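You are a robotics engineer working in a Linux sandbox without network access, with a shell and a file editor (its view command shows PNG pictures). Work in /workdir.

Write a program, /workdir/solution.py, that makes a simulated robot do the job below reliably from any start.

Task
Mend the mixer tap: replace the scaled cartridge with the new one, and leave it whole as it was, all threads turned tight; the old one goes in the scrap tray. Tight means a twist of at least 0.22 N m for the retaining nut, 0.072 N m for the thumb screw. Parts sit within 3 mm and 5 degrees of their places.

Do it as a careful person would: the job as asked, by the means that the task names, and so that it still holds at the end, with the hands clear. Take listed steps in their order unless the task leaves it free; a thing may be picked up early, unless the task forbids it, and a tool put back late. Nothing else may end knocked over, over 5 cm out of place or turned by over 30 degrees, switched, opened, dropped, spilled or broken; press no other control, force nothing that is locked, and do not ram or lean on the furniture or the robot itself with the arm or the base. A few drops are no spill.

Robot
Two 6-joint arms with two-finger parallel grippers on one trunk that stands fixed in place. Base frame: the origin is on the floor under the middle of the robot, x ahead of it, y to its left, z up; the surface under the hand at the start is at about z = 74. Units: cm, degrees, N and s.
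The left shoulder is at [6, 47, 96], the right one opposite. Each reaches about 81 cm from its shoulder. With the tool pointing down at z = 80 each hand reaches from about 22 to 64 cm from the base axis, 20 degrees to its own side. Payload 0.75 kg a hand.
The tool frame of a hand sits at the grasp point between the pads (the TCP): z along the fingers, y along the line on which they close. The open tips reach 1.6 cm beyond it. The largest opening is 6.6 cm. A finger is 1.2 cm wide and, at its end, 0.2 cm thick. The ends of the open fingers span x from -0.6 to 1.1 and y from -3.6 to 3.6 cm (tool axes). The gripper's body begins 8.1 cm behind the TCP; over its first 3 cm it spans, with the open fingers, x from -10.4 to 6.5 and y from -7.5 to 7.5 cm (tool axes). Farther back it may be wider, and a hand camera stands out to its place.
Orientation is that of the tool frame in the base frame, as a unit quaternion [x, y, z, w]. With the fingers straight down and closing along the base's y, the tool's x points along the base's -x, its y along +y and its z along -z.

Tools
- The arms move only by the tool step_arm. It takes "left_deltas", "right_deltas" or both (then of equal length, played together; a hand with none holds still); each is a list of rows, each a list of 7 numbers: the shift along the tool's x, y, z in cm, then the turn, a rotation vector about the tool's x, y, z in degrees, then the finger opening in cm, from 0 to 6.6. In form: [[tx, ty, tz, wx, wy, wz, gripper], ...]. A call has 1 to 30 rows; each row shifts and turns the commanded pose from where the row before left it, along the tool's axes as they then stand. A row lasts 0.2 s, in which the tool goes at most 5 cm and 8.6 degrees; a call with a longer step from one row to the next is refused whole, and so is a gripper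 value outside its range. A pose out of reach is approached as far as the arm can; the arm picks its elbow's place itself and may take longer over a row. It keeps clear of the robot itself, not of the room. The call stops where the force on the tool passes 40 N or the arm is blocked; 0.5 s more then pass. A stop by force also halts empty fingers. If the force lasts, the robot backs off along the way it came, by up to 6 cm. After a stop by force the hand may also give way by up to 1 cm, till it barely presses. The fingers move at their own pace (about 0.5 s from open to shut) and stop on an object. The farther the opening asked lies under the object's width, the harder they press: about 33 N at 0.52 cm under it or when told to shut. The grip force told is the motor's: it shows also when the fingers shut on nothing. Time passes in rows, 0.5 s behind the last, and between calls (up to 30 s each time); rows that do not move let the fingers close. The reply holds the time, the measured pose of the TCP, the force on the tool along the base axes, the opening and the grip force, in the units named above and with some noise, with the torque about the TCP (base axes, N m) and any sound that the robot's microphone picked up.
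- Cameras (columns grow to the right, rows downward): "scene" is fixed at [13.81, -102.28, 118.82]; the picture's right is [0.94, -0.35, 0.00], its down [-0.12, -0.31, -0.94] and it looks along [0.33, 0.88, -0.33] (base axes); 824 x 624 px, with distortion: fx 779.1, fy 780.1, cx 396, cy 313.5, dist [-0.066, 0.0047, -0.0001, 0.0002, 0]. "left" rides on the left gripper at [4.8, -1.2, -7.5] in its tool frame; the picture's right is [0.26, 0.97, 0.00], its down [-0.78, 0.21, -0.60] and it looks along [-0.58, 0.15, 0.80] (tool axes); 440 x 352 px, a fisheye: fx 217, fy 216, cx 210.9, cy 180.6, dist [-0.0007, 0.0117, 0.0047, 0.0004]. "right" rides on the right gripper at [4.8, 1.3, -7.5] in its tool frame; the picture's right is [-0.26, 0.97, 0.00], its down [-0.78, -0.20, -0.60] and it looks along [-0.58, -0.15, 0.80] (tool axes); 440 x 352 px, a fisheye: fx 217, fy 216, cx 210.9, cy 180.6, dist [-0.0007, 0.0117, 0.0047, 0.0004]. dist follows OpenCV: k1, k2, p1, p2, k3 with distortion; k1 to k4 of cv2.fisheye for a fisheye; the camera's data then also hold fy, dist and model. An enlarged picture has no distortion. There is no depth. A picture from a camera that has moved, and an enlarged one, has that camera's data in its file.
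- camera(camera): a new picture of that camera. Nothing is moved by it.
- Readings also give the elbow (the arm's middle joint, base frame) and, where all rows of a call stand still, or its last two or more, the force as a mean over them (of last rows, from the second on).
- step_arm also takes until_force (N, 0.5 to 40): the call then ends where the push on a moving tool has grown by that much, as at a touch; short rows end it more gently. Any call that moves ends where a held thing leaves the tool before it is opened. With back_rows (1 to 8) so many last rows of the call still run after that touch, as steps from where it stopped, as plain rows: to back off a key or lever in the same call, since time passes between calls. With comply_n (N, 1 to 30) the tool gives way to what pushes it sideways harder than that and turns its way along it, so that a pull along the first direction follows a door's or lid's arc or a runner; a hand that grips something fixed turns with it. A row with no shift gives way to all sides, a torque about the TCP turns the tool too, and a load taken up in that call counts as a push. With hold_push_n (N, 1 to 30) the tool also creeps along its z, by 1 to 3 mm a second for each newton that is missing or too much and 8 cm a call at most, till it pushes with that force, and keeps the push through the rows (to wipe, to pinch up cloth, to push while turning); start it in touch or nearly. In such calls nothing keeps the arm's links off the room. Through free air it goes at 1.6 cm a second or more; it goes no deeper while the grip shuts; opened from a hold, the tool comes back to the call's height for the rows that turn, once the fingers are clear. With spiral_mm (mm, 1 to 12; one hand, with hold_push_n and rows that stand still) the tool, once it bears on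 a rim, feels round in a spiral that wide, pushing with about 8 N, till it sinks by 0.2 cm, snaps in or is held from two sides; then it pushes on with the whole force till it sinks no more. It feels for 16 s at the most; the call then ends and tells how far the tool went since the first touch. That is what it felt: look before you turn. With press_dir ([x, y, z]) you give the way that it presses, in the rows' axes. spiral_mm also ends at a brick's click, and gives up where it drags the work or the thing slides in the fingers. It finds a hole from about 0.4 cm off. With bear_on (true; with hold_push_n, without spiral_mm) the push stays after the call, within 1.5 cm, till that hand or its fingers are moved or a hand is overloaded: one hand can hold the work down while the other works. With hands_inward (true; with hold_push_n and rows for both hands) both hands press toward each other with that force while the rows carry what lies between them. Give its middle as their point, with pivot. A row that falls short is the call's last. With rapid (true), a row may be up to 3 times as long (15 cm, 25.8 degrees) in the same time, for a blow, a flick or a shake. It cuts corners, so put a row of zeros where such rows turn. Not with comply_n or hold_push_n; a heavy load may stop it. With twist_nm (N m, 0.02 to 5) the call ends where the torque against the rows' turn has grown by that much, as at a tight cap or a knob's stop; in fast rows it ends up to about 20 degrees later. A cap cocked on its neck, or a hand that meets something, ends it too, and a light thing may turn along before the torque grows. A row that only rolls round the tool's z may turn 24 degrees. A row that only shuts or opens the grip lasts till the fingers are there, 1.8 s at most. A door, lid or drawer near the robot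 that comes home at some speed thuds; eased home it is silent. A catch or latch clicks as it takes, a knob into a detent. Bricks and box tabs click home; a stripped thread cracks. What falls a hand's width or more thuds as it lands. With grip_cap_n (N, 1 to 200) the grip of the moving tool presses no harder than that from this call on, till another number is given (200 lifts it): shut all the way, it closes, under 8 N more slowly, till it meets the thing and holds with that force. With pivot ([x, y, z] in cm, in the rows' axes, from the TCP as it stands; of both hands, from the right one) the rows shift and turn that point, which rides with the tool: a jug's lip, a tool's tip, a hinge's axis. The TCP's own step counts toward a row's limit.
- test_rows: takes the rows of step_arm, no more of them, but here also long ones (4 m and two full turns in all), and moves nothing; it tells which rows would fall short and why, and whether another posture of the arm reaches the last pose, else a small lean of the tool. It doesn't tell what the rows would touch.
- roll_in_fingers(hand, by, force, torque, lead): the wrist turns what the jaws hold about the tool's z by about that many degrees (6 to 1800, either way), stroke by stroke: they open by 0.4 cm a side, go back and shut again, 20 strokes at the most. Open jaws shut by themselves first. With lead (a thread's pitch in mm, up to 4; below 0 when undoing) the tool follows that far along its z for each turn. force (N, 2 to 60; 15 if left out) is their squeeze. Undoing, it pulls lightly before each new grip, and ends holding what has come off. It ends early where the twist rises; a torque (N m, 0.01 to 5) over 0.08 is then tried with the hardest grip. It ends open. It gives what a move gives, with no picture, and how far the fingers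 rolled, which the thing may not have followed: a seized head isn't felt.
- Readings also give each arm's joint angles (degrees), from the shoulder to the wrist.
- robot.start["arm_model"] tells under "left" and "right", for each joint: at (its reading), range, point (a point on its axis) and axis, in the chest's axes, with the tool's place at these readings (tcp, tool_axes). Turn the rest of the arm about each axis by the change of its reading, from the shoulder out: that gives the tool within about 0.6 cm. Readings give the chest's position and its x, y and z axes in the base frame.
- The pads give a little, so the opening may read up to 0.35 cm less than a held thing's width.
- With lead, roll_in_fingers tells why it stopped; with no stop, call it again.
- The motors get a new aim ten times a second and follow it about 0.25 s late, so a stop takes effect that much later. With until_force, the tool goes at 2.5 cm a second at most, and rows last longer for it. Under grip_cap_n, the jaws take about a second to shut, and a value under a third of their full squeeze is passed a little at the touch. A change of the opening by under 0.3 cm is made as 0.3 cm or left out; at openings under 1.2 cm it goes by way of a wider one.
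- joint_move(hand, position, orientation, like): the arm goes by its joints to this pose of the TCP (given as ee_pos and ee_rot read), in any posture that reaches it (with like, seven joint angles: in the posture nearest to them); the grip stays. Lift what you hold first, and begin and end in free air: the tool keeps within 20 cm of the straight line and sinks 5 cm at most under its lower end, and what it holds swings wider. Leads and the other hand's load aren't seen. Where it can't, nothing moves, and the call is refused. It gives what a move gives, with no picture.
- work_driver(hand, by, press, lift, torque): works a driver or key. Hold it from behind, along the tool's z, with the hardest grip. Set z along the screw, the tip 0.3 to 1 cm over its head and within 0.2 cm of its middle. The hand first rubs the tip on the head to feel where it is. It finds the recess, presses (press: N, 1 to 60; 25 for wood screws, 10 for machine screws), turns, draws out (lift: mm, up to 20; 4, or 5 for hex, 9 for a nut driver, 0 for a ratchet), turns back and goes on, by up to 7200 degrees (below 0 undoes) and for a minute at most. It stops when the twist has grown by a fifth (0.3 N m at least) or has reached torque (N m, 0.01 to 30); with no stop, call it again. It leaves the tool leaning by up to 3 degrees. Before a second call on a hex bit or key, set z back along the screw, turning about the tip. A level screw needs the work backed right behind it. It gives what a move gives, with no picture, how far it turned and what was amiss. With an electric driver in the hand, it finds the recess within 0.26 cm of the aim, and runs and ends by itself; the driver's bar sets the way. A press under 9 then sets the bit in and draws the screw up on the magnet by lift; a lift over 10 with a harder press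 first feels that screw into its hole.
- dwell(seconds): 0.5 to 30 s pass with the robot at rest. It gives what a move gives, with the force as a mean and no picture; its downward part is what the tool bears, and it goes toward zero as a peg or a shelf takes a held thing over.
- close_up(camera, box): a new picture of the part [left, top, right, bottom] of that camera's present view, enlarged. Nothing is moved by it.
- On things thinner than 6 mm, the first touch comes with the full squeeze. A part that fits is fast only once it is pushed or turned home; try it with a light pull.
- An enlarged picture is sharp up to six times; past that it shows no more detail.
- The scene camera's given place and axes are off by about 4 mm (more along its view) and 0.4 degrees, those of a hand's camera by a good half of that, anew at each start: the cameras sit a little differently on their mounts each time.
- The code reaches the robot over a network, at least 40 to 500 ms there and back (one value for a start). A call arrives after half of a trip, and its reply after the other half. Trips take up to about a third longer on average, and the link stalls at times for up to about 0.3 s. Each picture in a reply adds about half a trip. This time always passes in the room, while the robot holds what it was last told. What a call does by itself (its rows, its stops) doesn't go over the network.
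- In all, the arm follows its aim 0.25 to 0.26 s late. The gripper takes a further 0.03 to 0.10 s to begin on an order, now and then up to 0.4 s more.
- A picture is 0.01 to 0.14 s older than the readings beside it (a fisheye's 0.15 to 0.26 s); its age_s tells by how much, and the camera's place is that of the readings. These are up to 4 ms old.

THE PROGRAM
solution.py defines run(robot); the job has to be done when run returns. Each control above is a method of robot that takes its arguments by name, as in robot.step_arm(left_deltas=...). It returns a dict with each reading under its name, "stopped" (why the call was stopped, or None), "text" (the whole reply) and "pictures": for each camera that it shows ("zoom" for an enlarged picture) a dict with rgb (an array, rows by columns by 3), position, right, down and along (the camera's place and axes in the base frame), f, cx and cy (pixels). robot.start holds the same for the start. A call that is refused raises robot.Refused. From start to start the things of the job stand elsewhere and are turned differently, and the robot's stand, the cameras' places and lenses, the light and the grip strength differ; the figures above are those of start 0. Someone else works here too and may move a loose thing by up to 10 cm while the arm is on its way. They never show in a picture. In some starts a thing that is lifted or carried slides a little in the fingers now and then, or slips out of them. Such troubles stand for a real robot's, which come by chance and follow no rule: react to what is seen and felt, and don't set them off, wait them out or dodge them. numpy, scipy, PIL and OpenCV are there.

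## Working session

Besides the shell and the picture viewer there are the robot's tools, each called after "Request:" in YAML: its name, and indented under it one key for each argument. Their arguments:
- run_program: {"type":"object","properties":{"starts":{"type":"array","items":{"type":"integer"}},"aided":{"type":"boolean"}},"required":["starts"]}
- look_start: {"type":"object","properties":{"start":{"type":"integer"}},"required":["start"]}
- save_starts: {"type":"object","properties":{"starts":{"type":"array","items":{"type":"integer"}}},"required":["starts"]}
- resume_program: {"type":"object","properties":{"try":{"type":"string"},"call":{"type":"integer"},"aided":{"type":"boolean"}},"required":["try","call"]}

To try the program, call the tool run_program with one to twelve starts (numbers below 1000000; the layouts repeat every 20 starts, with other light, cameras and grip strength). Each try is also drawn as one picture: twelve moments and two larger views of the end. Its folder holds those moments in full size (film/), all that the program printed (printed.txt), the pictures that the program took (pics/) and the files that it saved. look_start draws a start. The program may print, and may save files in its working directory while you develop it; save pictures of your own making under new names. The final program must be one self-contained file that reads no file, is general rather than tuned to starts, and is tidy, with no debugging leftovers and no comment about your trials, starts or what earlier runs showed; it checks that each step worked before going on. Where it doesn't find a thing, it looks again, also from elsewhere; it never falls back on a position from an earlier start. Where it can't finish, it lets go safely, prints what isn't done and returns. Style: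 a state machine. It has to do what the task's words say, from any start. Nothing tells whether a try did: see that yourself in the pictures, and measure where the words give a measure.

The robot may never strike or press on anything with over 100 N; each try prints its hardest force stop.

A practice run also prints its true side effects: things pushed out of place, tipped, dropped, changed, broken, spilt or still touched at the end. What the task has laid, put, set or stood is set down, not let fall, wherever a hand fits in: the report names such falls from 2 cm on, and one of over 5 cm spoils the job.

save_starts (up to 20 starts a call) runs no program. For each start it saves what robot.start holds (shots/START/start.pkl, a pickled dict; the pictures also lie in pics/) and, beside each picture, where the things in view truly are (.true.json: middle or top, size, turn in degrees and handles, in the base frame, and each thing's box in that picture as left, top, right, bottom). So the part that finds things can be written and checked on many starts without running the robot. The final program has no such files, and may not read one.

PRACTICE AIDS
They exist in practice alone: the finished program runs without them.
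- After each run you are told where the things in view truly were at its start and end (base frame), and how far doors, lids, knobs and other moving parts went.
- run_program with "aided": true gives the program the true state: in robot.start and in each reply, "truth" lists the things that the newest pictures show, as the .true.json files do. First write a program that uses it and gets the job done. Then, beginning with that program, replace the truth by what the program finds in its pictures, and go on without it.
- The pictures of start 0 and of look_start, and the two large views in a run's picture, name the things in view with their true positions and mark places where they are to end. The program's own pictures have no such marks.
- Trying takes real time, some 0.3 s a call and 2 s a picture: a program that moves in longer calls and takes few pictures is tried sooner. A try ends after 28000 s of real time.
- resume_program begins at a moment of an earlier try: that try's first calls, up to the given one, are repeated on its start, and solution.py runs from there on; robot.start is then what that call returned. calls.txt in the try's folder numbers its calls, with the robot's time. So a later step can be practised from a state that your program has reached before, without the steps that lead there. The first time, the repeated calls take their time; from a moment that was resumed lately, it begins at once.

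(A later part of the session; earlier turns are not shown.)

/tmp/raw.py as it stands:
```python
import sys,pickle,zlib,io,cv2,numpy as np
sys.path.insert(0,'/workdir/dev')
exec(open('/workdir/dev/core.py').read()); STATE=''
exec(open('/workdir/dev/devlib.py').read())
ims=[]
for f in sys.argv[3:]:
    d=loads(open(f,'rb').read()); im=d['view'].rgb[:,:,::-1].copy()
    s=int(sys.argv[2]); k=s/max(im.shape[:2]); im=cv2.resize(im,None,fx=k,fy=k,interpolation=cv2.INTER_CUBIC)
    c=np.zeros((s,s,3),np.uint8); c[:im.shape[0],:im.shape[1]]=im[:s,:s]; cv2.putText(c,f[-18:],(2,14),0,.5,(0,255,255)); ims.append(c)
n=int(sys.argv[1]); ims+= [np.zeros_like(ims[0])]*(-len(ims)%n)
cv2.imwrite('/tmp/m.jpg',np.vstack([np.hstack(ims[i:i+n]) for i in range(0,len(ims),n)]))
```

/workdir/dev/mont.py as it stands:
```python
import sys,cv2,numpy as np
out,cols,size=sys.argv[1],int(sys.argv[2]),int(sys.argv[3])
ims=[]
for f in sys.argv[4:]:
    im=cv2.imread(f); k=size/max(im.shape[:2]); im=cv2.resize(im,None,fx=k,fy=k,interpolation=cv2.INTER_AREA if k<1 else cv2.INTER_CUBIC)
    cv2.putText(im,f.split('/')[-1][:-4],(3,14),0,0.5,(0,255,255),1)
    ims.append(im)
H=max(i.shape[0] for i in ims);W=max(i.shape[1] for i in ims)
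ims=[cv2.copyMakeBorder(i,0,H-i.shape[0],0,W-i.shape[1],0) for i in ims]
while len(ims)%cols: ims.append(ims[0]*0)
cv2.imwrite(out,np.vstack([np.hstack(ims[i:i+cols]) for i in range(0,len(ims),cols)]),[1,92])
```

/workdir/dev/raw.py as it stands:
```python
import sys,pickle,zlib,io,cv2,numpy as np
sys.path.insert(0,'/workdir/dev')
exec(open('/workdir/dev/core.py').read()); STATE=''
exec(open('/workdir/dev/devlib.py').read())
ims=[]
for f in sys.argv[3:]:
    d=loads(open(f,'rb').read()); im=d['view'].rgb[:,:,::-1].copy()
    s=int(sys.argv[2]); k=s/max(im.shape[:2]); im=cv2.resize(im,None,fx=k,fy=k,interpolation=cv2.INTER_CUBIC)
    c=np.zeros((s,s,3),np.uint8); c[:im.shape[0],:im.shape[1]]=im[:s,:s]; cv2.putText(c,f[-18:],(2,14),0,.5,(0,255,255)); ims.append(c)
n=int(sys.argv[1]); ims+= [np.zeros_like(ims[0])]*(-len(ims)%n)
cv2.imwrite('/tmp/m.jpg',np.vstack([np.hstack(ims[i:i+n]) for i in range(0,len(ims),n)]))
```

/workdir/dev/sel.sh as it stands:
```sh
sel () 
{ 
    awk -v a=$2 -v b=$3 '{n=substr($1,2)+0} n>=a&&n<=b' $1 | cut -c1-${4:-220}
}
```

```bash
cd /workdir/runs; . ../dev/sel.sh; sel 027_start45/log.txt 133 137 200; sel 027_start47/log.txt 256 260 200; sel 027_start48/log.txt 47 66 200; awk '$1>=52' 027_start48/calls_log.txt | cut -c1-220; grep SETBACK 027_start50/log.txt | tail -1 | cut -c1-600; tail -5 027_start50/calls_log.txt | cut -c1-250; tail -6 027_start51/calls_log.txt | cut -c1-250;  python3 ../dev/mont.py /tmp/m.jpg 3 500 027_start45/136_*.jpg 027_start47/259_*.jpg 027_start48/05*_cover.jpg
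```

```text
[134 255s] == STATE lever 14:24:53
[134 255s] approach right lever -84.92
[136 263s]    fit tap FAIL n 141 share 0.98 0.99 sur 6.7 [ 0.08  0.01  0.13 -0.13 -0.13  1.26]
[136 263s]    fit lever OK n 134 share 0.71 sur 2.6 [ 0.1   0.   -0.1  -0.16  0.16  0.03]
[136 263s] !! SETBACK the tap is not where it was | truth {'mixer body': ([42.7, -7.4, 80.7], -175.0, 0), 'new cartridge': ([44.6, -47.7, 76.5], -178.0, 84), 'mixer lever': ([42.5, -6.0, 90.6], -175.0
[136 263s] EXC Traceback (most recent call last):
[257 420s] == STATE old 14:28:24
[257 420s] approach right old -64.51
[259 424s]    fit tap FAIL n 169 share 0.99 0.99 sur 7.5 [-0.02 -0.05  0.08 -0.16 -0.07  1.48]
[259 424s]    fit old OK n 259 share 0.78 sur 1.5 [ 0.   -0.07  0.02 -0.04  0.04  1.6 ]
[259 424s]    fit neck OK n 95 share 0.72 sur 1.1 [-0.03 -0.01  0.04  0.02 -0.08 -0.  ]
[259 424s] !! SETBACK the tap is not where it was | truth {'mixer body': ([44.0, -8.0, 80.7], -153.0, 0), 'new cartridge': ([39.5, -38.0, 77.7], 176.0, 0), 'mixer lever': ([40.0, -27.7, 75.9], -179.0,
[259 424s] EXC Traceback (most recent call last):
[48 109s] == STATE cover 14:20:05
[48 109s] approach right cover -32.79
[50 114s]    fit tap OK n 154 share 0.99 sur 1.5 [-0.02 -0.01  0.2  -0.05  0.06 -0.02]
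[50 114s]    fit cover OK n 50 share 0.86 sur 1.2 [ 0.01 -0.03  0.01  0.23 -0.05 -0.  ]
[50 114s]    fit lever OK n 111 share 0.62 sur 2.6 [ 0.    0.05 -0.18 -0.1  -0.03 -0.13]
[51 114s]    fit cover OK n 68 share 0.91 sur 1.9 [-0.    0.    0.03  0.58 -0.23  0.  ]
[51 114s]    truth cover [39.4, -7.9, 92.2] [91.5, 92.9] yaw -124.0 tilt 0 | belief [38.04 -7.33 91.46] yaw -123 tilt 0.3
[53 118s]   settle 1.6 -> True [-0.    0.04  0.09  0.18 -0.18  0.02] elbow 65
[54 119s]   close_on right cover -> p[38.05 -7.31 93.23] F[0.7 0.6 4.6] Tz -0.03 q6 85.5 w 2.2 33.2  
[65 130s]   creep 0.5 15 -> False p[38.12 -7.88 93.22] F[ 6.5  5.8 -0.1] Tz -0.06 q6 -10.3 w 2.17 32.9  
[66 131s] !! SETBACK the cover does not come off | truth {'mixer body': ([38.0, -7.3, 80.7], -127.0, 0), 'new cartridge': ([44.2, -46.3, 77.7], 179.0, 0), 'mixer lever': ([36.8, -6.5, 90.7], -127.0, 0
[66 131s] EXC Traceback (most recent call last):
52 116.8 step_arm {'right_deltas': (7, [-0.03, -0.15, 4.04, -0.66, 0.57, 0.34], 3.9)} -> [39.62, -7.09, 93.68] [1.9, 0.8, 2.4] [-0.17, 0.09, -0.04] 3.91 0.0 
53 117.9 step_arm {'right_deltas': (2, [0.44, -0.2, 0.41, 0.68, 0.07, -0.47], 3.9)} -> [39.29, -7.09, 93.16] [1.0, 1.0, 2.5] [0.01, 0.01, 0.01] 3.91 0.0 
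54 118.9 step_arm {'right_deltas': (1, [0.0, 0.0, 0.0, 0.0, 0.0, 0.0], 0.0)} -> [39.28, -7.11, 93.12] [0.7, 0.6, 4.6] [-0.06, 0.07, -0.03] 2.2 33.2 
55 119.9 step_arm {'right_deltas': (2, [-0.06, 0.08, -1.28, -1.39, -0.12, 0.05], 0.0)} -> [39.26, -7.12, 93.14] [2.6, 2.7, -6.0] [0.16, -0.2, 0.02] 2.17 32.9 
56 120.9 step_arm {'right_deltas': (2, [0.01, -0.02, -0.33, -0.31, -0.03, -0.01], 0.0)} -> [39.23, -7.15, 93.13] [10.6, 12.4, -0.5] [-0.03, 0.13, -0.04] 2.17 33.4 
57 122.0 step_arm {'right_deltas': (2, [0.01, 0.0, -0.2, -0.21, -0.04, -12.06], 0.0)} -> [39.24, -7.14, 93.13] [8.3, 10.2, -5.6] [0.12, -0.04, -0.07] 2.17 33.3 
58 123.0 step_arm {'right_deltas': (2, [0.01, 0.01, -0.2, -0.2, -0.08, -12.02], 0.0)} -> [39.24, -7.14, 93.13] [13.0, 14.7, -4.1] [0.0, 0.11, -0.05] 2.17 32.9 
59 124.0 step_arm {'right_deltas': (2, [0.01, 0.01, -0.2, -0.18, -0.11, -12.02], 0.0)} -> [39.23, -7.14, 93.13] [11.7, 13.6, -7.7] [0.06, 0.02, -0.02] 2.17 32.9 
60 125.1 step_arm {'right_deltas': (2, [0.02, -0.01, -0.33, -0.23, -0.22, -12.01], 0.0)} -> [39.22, -7.16, 93.15] [11.0, 13.7, -11.1] [0.0, -0.04, -0.03] 2.17 33.1 
61 126.1 step_arm {'right_deltas': (2, [0.01, 0.01, -0.2, -0.12, -0.17, -12.02], 0.0)} -> [39.2, -7.18, 93.16] [13.0, 15.3, -11.3] [0.24, -0.22, -0.02] 2.17 32.9 
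62 127.1 step_arm {'right_deltas': (2, [0.02, 0.0, -0.33, -0.12, -0.29, -12.01], 0.0)} -> [39.13, -7.25, 93.21] [10.6, 13.2, -14.0] [0.34, -0.24, -0.03] 2.17 33.0 
63 128.1 step_arm {'right_deltas': (2, [0.0, 0.01, -0.2, -0.04, -0.2, -12.02], 0.0)} -> [39.29, -7.63, 93.15] [14.2, 15.3, -12.5] [-0.02, -0.1, -0.08] 2.17 32.8 
64 129.1 step_arm {'right_deltas': (2, [0.0, 0.01, -0.2, 0.01, -0.2, -12.01], 0.0)} -> [39.27, -7.66, 93.17] [11.2, 10.1, -18.0] [0.16, -0.24, -0.04] 2.17 33.1 
65 129.9 step_arm {'right_deltas': (1, [-0.01, 0.0, 1.75, 0.0, 0.0, 0.0], 0.0)} -> [39.35, -7.69, 93.14] [6.5, 5.8, -0.1] [-0.2, 0.3, -0.06] 2.17 32.9 
66 130.7 step_arm {'right_deltas': (1, [0.0, 0.0, 0.0, 0.0, 0.0, 0.0], 0.0)} -> [39.35, -7.69, 93.14] [6.6, 5.9, -0.8] [-0.25, 0.27, -0.02] 2.17 32.7 
[150 326s] !! SETBACK the lever left the fingers | truth {'mixer body': ([35.1, -4.1, 80.7], -118.0, 0), 'new cartridge': ([46.8, -42.7, 77.7], -179.0, 0), 'mixer lever': ([38.6, -24.1, 75.1], 128.0, 176), 'dome shroud': ([36.8, -5.1, 87.8], -118.0, 0), 'screw cover': ([38.1, -48.4, 75.1], -180.0, 0), 'scrap tray': ([40.2, 20.1, 75.5], -75.0, 0), 'tap leaflet': ([76.8, -10.8, 87.3], -75.0, 0), 'brown parts tray': ([45.0, -42.7, 74.8], -93.0, 0), 'small washing tub': ([93.0, -51.5, 78.5], -90.0, 0), 'thumb screw': ([45.2, -46.3, 75.2], 165.0, 90), 'scaled cartridge': ([36.8, -5.1, 87.7], -118.0
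146 318.4 step_arm {'right_deltas': (2, [0.0, -0.02, -0.33, -0.31, -0.05, -0.0], 0.0)} -> [36.94, -5.2, 91.7] [7.4, 11.4, -1.9] [-0.13, 0.12, 0.01] 4.0 29.8 
147 319.7 step_arm {'right_deltas': (2, [0.0, 0.0, -0.16, -0.16, -0.03, -0.0], 0.0)} -> [36.95, -5.22, 91.77] [8.5, 13.1, -3.0] [-0.06, 0.11, -0.03] 4.0 29.6 
148 322.3 step_arm {'right_deltas': (8, [-0.02, 0.16, -2.75, -0.27, -0.04, -0.02], 0.0)} -> [36.83, -5.36, 94.38] [1.2, 1.4, -5.1] [0.16, -0.09, -0.04] 4.0 29.5 
149 322.3 close_up {'camera': 'right', 'box': [88, 15, 281, 206]} -> 
150 326.0 step_arm {'right_deltas': (16, [-29.66, -8.14, 9.99, 1.5, -0.26, 63.08], 0.0)} -> [41.77, -18.74, 94.86] [-1.0, -0.4, -1.3] [0.05, 0.07, -0.03] 0.0 23.4 ['heard: thud', 'stopped in row 5 (right hand): the held thing left the tool; the comma
32 102.1 step_arm {'right_deltas': (2, [0.01, -0.01, -0.31, 0.03, -0.3, 0.01], 0.0)} -> [50.49, -59.33, 81.31] [7.7, -2.6, -3.2] [0.05, -0.02, -0.02] 0.93 30.2 
33 103.5 step_arm {'right_deltas': (2, [0.0, -0.01, -0.2, 0.02, -0.19, 0.01], 0.0)} -> [50.38, -59.3, 81.42] [6.0, -0.8, -4.6] [0.03, -0.09, -0.04] 0.93 30.1 
34 104.9 step_arm {'right_deltas': (2, [0.0, -0.01, -0.2, 0.02, -0.19, 0.01], 0.0)} -> [50.43, -59.32, 81.74] [7.1, -1.7, -4.1] [-0.03, 0.06, 0.01] 0.93 30.0 
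35 106.9 step_arm {'right_deltas': (5, [-0.23, 0.02, -1.42, 0.0, -0.34, -0.06], 0.0)} -> [50.36, -59.27, 82.83] [1.4, 0.3, -4.8] [-0.1, -0.19, 0.07] 0.93 30.1 
36 106.9 close_up {'camera': 'right', 'box': [152, 82, 271, 202]} -> 
37 110.7 step_arm {'right_deltas': (17, [12.05, 5.04, -3.57, 0.08, 1.09, 81.12], 0.0)} -> [50.04, -57.75, 87.44] [1.1, 0.3, -0.3] [0.05, -0.03, -0.02] 0.0 23.3 ['stopped in row 4 (right hand): the held thing left the tool; the commanded pose is now t
```

View /tmp/m.jpg

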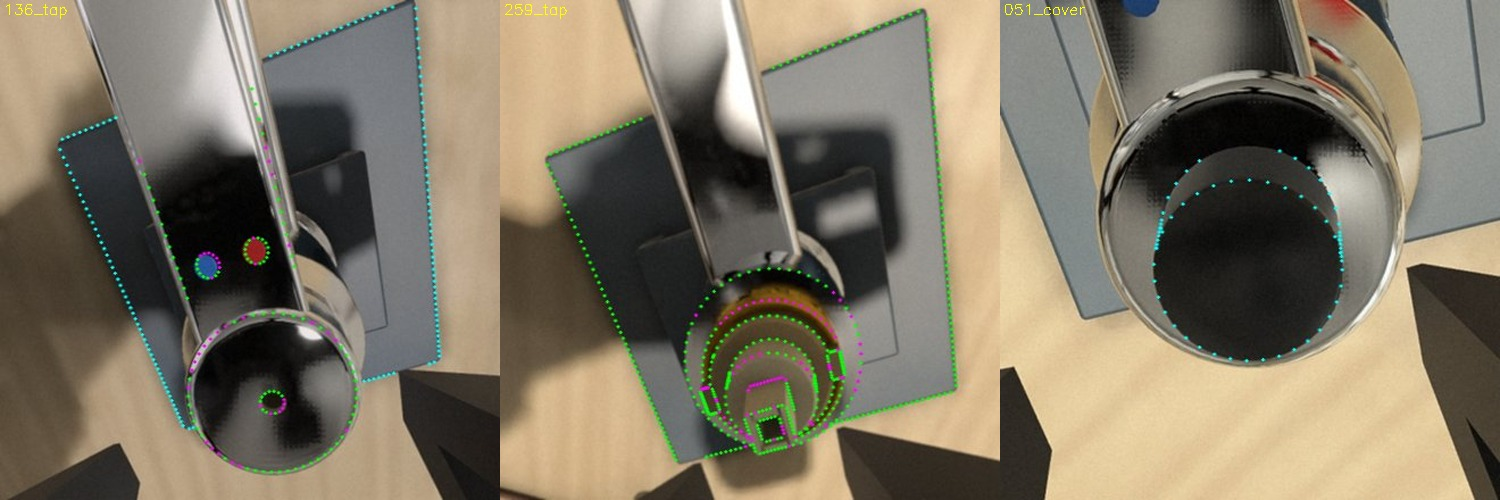

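```bash
cd /workdir/runs; python3 ../dev/raw.py 4 400 027_start40/{133,134}.pkl 027_start41/{127,128}.pkl 027_start44/{135,136}.pkl 027_start45/{133,134}.pkl 027_start47/{135,136}.pkl 027_start45/{47,48}.pkl 2>&1 | tail -1;  python3 ../dev/raw.py 4 400 027_start40/{133,134}.pkl 027_start41/{127,128}.pkl 027_start44/{135,136}.pkl 027_start45/{133,134}.pkl 027_start47/{135,136}.pkl 027_start45/{047,048}.pkl 027_start50/{133,134}.pkl 027_start52/{131,132}.pkl
```

```text
FileNotFoundError: [Errno 2] No such file or directory: '027_start45/47.pkl'
```

View /tmp/m.jpg

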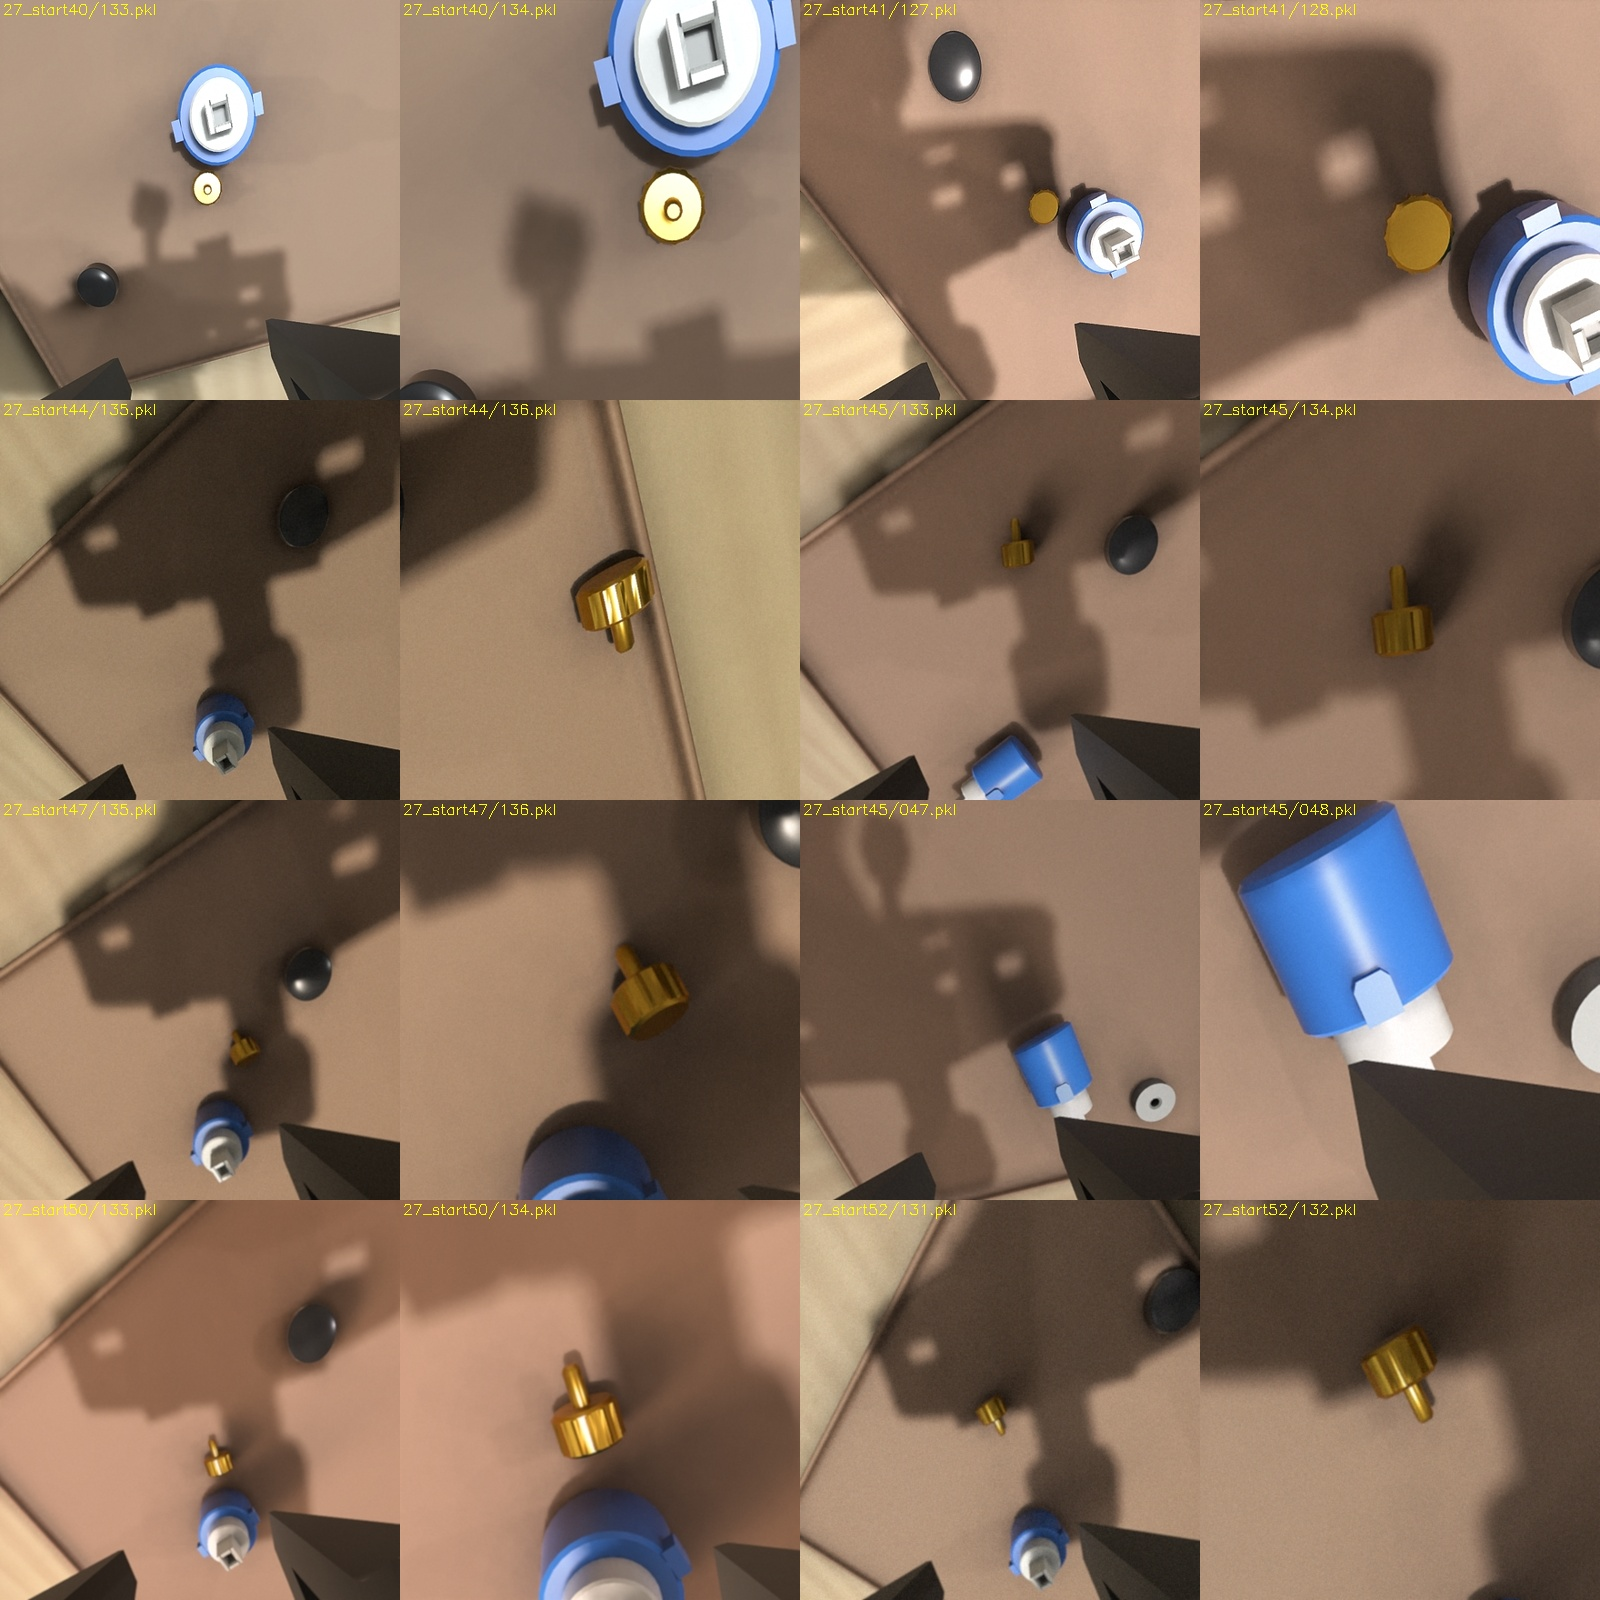

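View /workdir/runs/027_start50/film.png

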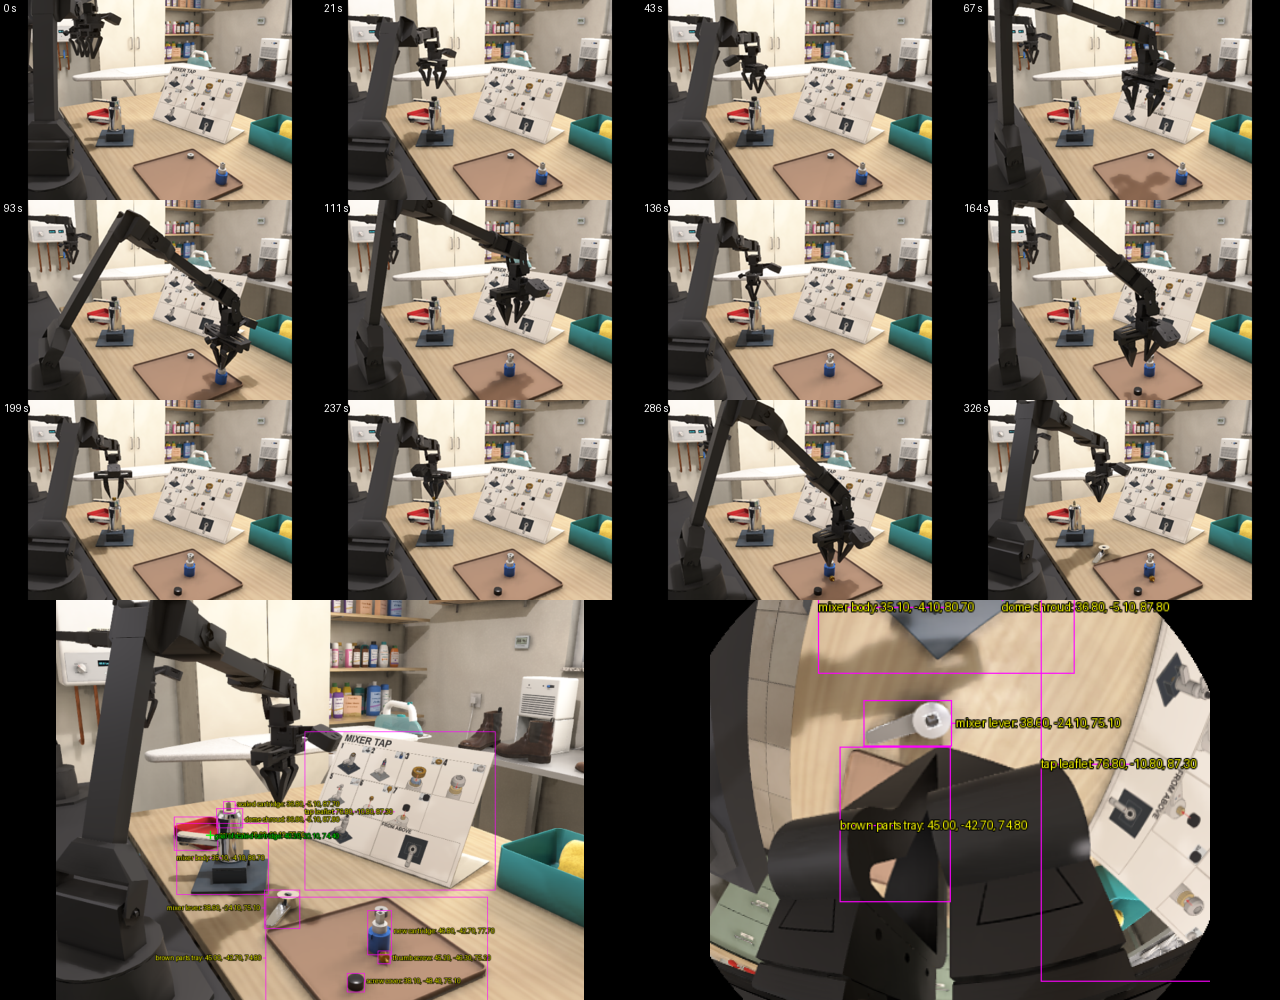

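```bash
cd /workdir/dev; ls; wc -l src/*; cat src/60_sight.py
```

```text
ba1.py
ba2.py
ba3.py
ba4.py
ba5.py
ba6.py
base0.py
build.py
chk.py
core.py
devlib.py
drift.py
e1.py
e10.py
e11.py
e2.py
e3.py
e4.py
e5.py
e6.py
e7.py
e8.py
e9.py
ed.py
exp1.py
exp2.py
id1.py
id2.py
id3.py
id3a.py
idx.py
kin0.py
lib0.py
mont.py
off.py
raw.py
reg_search.py
sel.sh
src
src_v1
src_v2
src_v3
src_v4
src_v5
tail.py
vis0.py
   13 src/00_head.py
   97 src/10_geometry.py
  110 src/20_belief.py
  181 src/30_shapes.py
  194 src/40_vision.py
  192 src/50_arm.py
  111 src/60_sight.py
  714 src/70_job.py
 1612 total


# ---------------------------------------------------------------- seeing things

class Sight:
    """Finds things in the hands' pictures, and keeps the belief in step with what these show."""
    STANDING = np.array([1, 1, 0.02, 0.05, 0.05, 1])
    SLIDE = np.array([0.15, 0.05, 0.45, 1.5, 5.0, 3.0])
    PAD = shift(z=1.2)

    def __init__(self, belief):
        self.belief = belief
        self.things = set()

    def enter(self, name, parent, pose, sigma):
        self.belief.put(name, parent, pose, sigma)
        self.things.add(name)

    def clearance(self, points, *ignored):
        """How far the points are from everything that is not carried."""
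        return min((SHAPES[name].distance(apply(invert(self.belief.pose(name)), points)) for name in self.things
                    if name not in ignored and self.belief.parent[name] not in self.belief.chains), default=np.inf)

    def blockers(self, arm, name=None):
        shapes = {other: SHAPES[other] for other in self.things} | {arm.side: finger_shape(arm.width)}
        return [(shape, self.belief.pose(other, arm.eye)) for other, shape in shapes.items() if other != name]

    def in_fingers(self, name, sigma):
        """The covariance of a held thing that may have moved by `sigma`, along the tool's axes and about the pads."""
        change = carry(invert(self.PAD) @ self.belief.local[name])
        return change @ np.diag(np.square(sigma)) @ change.T

    def doubt(self, name):
        """How a thing may have moved unseen."""
        parent = self.belief.parent[name]
        if parent in self.belief.chains:
            return self.in_fingers(name, self.SLIDE)
        return np.diag(np.square([0.3, 0.3, 0, 0, 0, 3] if parent is None else np.zeros(6)))

    def fit(self, arm, view, name, least=0.55):
        """Looks for a thing in a picture near where it is believed to be, and tells how much of it was seen."""
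        shape, doubt = (finger_shape(arm.width), np.zeros((6, 6))) if name == arm.side else (SHAPES[name], self.doubt(name))
        pose, spread, blockers = self.belief.pose(name, arm.eye), self.belief.spread(name, arm.eye), self.blockers(arm, name)
        fit = Fit(view, shape, pose, spread, blockers)
        if doubt.any() and (fit.share < 0.9 or fit.surprise > 2.5):
            wide = Fit(view, shape, pose, spread + doubt, blockers)
            fit = wide if wide.share > fit.share + 0.03 else fit
        if fit.share < least or fit.count < 20 or fit.surprise > 6:
            return 0.0
        if fit.evidence(spread + doubt) > fit.evidence(spread) + 2:
            self.belief.loosen(name, doubt)
        self.belief.update(name, arm.eye, fit.information, fit.pull)
        return fit.share

    def enlarge(self, arm, *names, room=0.6):
        """Takes a picture that just holds the named things."""
        points = []
        for name in names:
            pose = self.belief.pose(name, arm.eye)
            shape = finger_shape(arm.width) if name == arm.side else SHAPES[name]
            edges = apply(pose, shape.edges(invert(pose)[:3, 3])[:, :3])
            margin = room + 2 * np.sqrt(np.diag(self.belief.spread(name, arm.eye))[:3].max())
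            margin = max(margin, 3.0 - np.ptp(edges[:, 0]) / 2)
            points += [edges + (margin, margin, 0), edges - (margin, margin, 0)]
        return arm.picture(np.vstack(points))

    def look(self, arm, *names, also=()):
        """Measures the named things in a new picture, and tells whether it showed the first of them."""
        view = self.enlarge(arm, *names)
        return [self.fit(arm, view, name) for name in (*names, *also)][0] > 0

    def candidates(self, arm, view, name, ground, reach):
        """Likely poses of a thing that stands on the xy plane of `ground`, within `reach` of its origin."""
        shape, in_eye = SHAPES[name], invert(self.belief.pose(arm.eye)) @ ground
        headings = np.arange(0, shape.period or 1, 10) - shape.period / 2
        poses = [ground @ pose for pose in view.candidates(shape, in_eye, reach, headings, self.blockers(arm, name))]
        return [pose for pose in poses if name not in PARTS or self.clearance(apply(pose, [[0, 0, 0.8]]), name) > 0.3][:4]

    def sighted(self, arm, name, pose, sigma):
        """Enters a standing thing that was made out to `sigma` (cm) against the camera, wherever that truly is."""
        self.enter(name, None, pose, self.STANDING * [10, 10, 1, 1, 1, 20])
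        self.belief.know(name, arm.eye, self.belief.pose(name, arm.eye), [sigma, sigma, np.inf, np.inf, np.inf, 5])

    def best(self, trials, least):
        """Makes each trial on the belief as it is, and keeps what came of the best one, if that is good enough."""
        before = outcome = self.belief.snapshot(), set(self.things)
        for trial in trials:
            score = trial()
            if score > least:
                least, outcome = score, (self.belief.snapshot(), set(self.things))
            self.belief.restore(before[0])
            self.things = set(before[1])
        self.belief.restore(outcome[0])
        self.things = outcome[1]
        return outcome is not before

    def orient(self, arm, name):
        """Tries a standing thing at every heading in a new picture, and keeps the one that fits best."""
        def trial(angle):
            self.belief.local[name] = self.belief.local[name] @ turn(z=angle)
            self.belief.loosen(name, [0.05, 0.05, 0, 0, 0, 6])
            return self.fit(arm, view, name)
        view = self.enlarge(arm, name)
        return self.best([lambda angle=angle: trial(angle) for angle in range(0, SHAPES[name].period, 15)], 0.55)

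    def search(self, arm, view, name, ground, reach):
        """Finds a standing thing anew."""
        def trial(pose):
            self.sighted(arm, name, pose, 0.6)
            return self.fit(arm, view, name, 0.5)
        return self.best([lambda pose=pose: trial(pose) for pose in self.candidates(arm, view, name, ground, reach)], 0.5)
```

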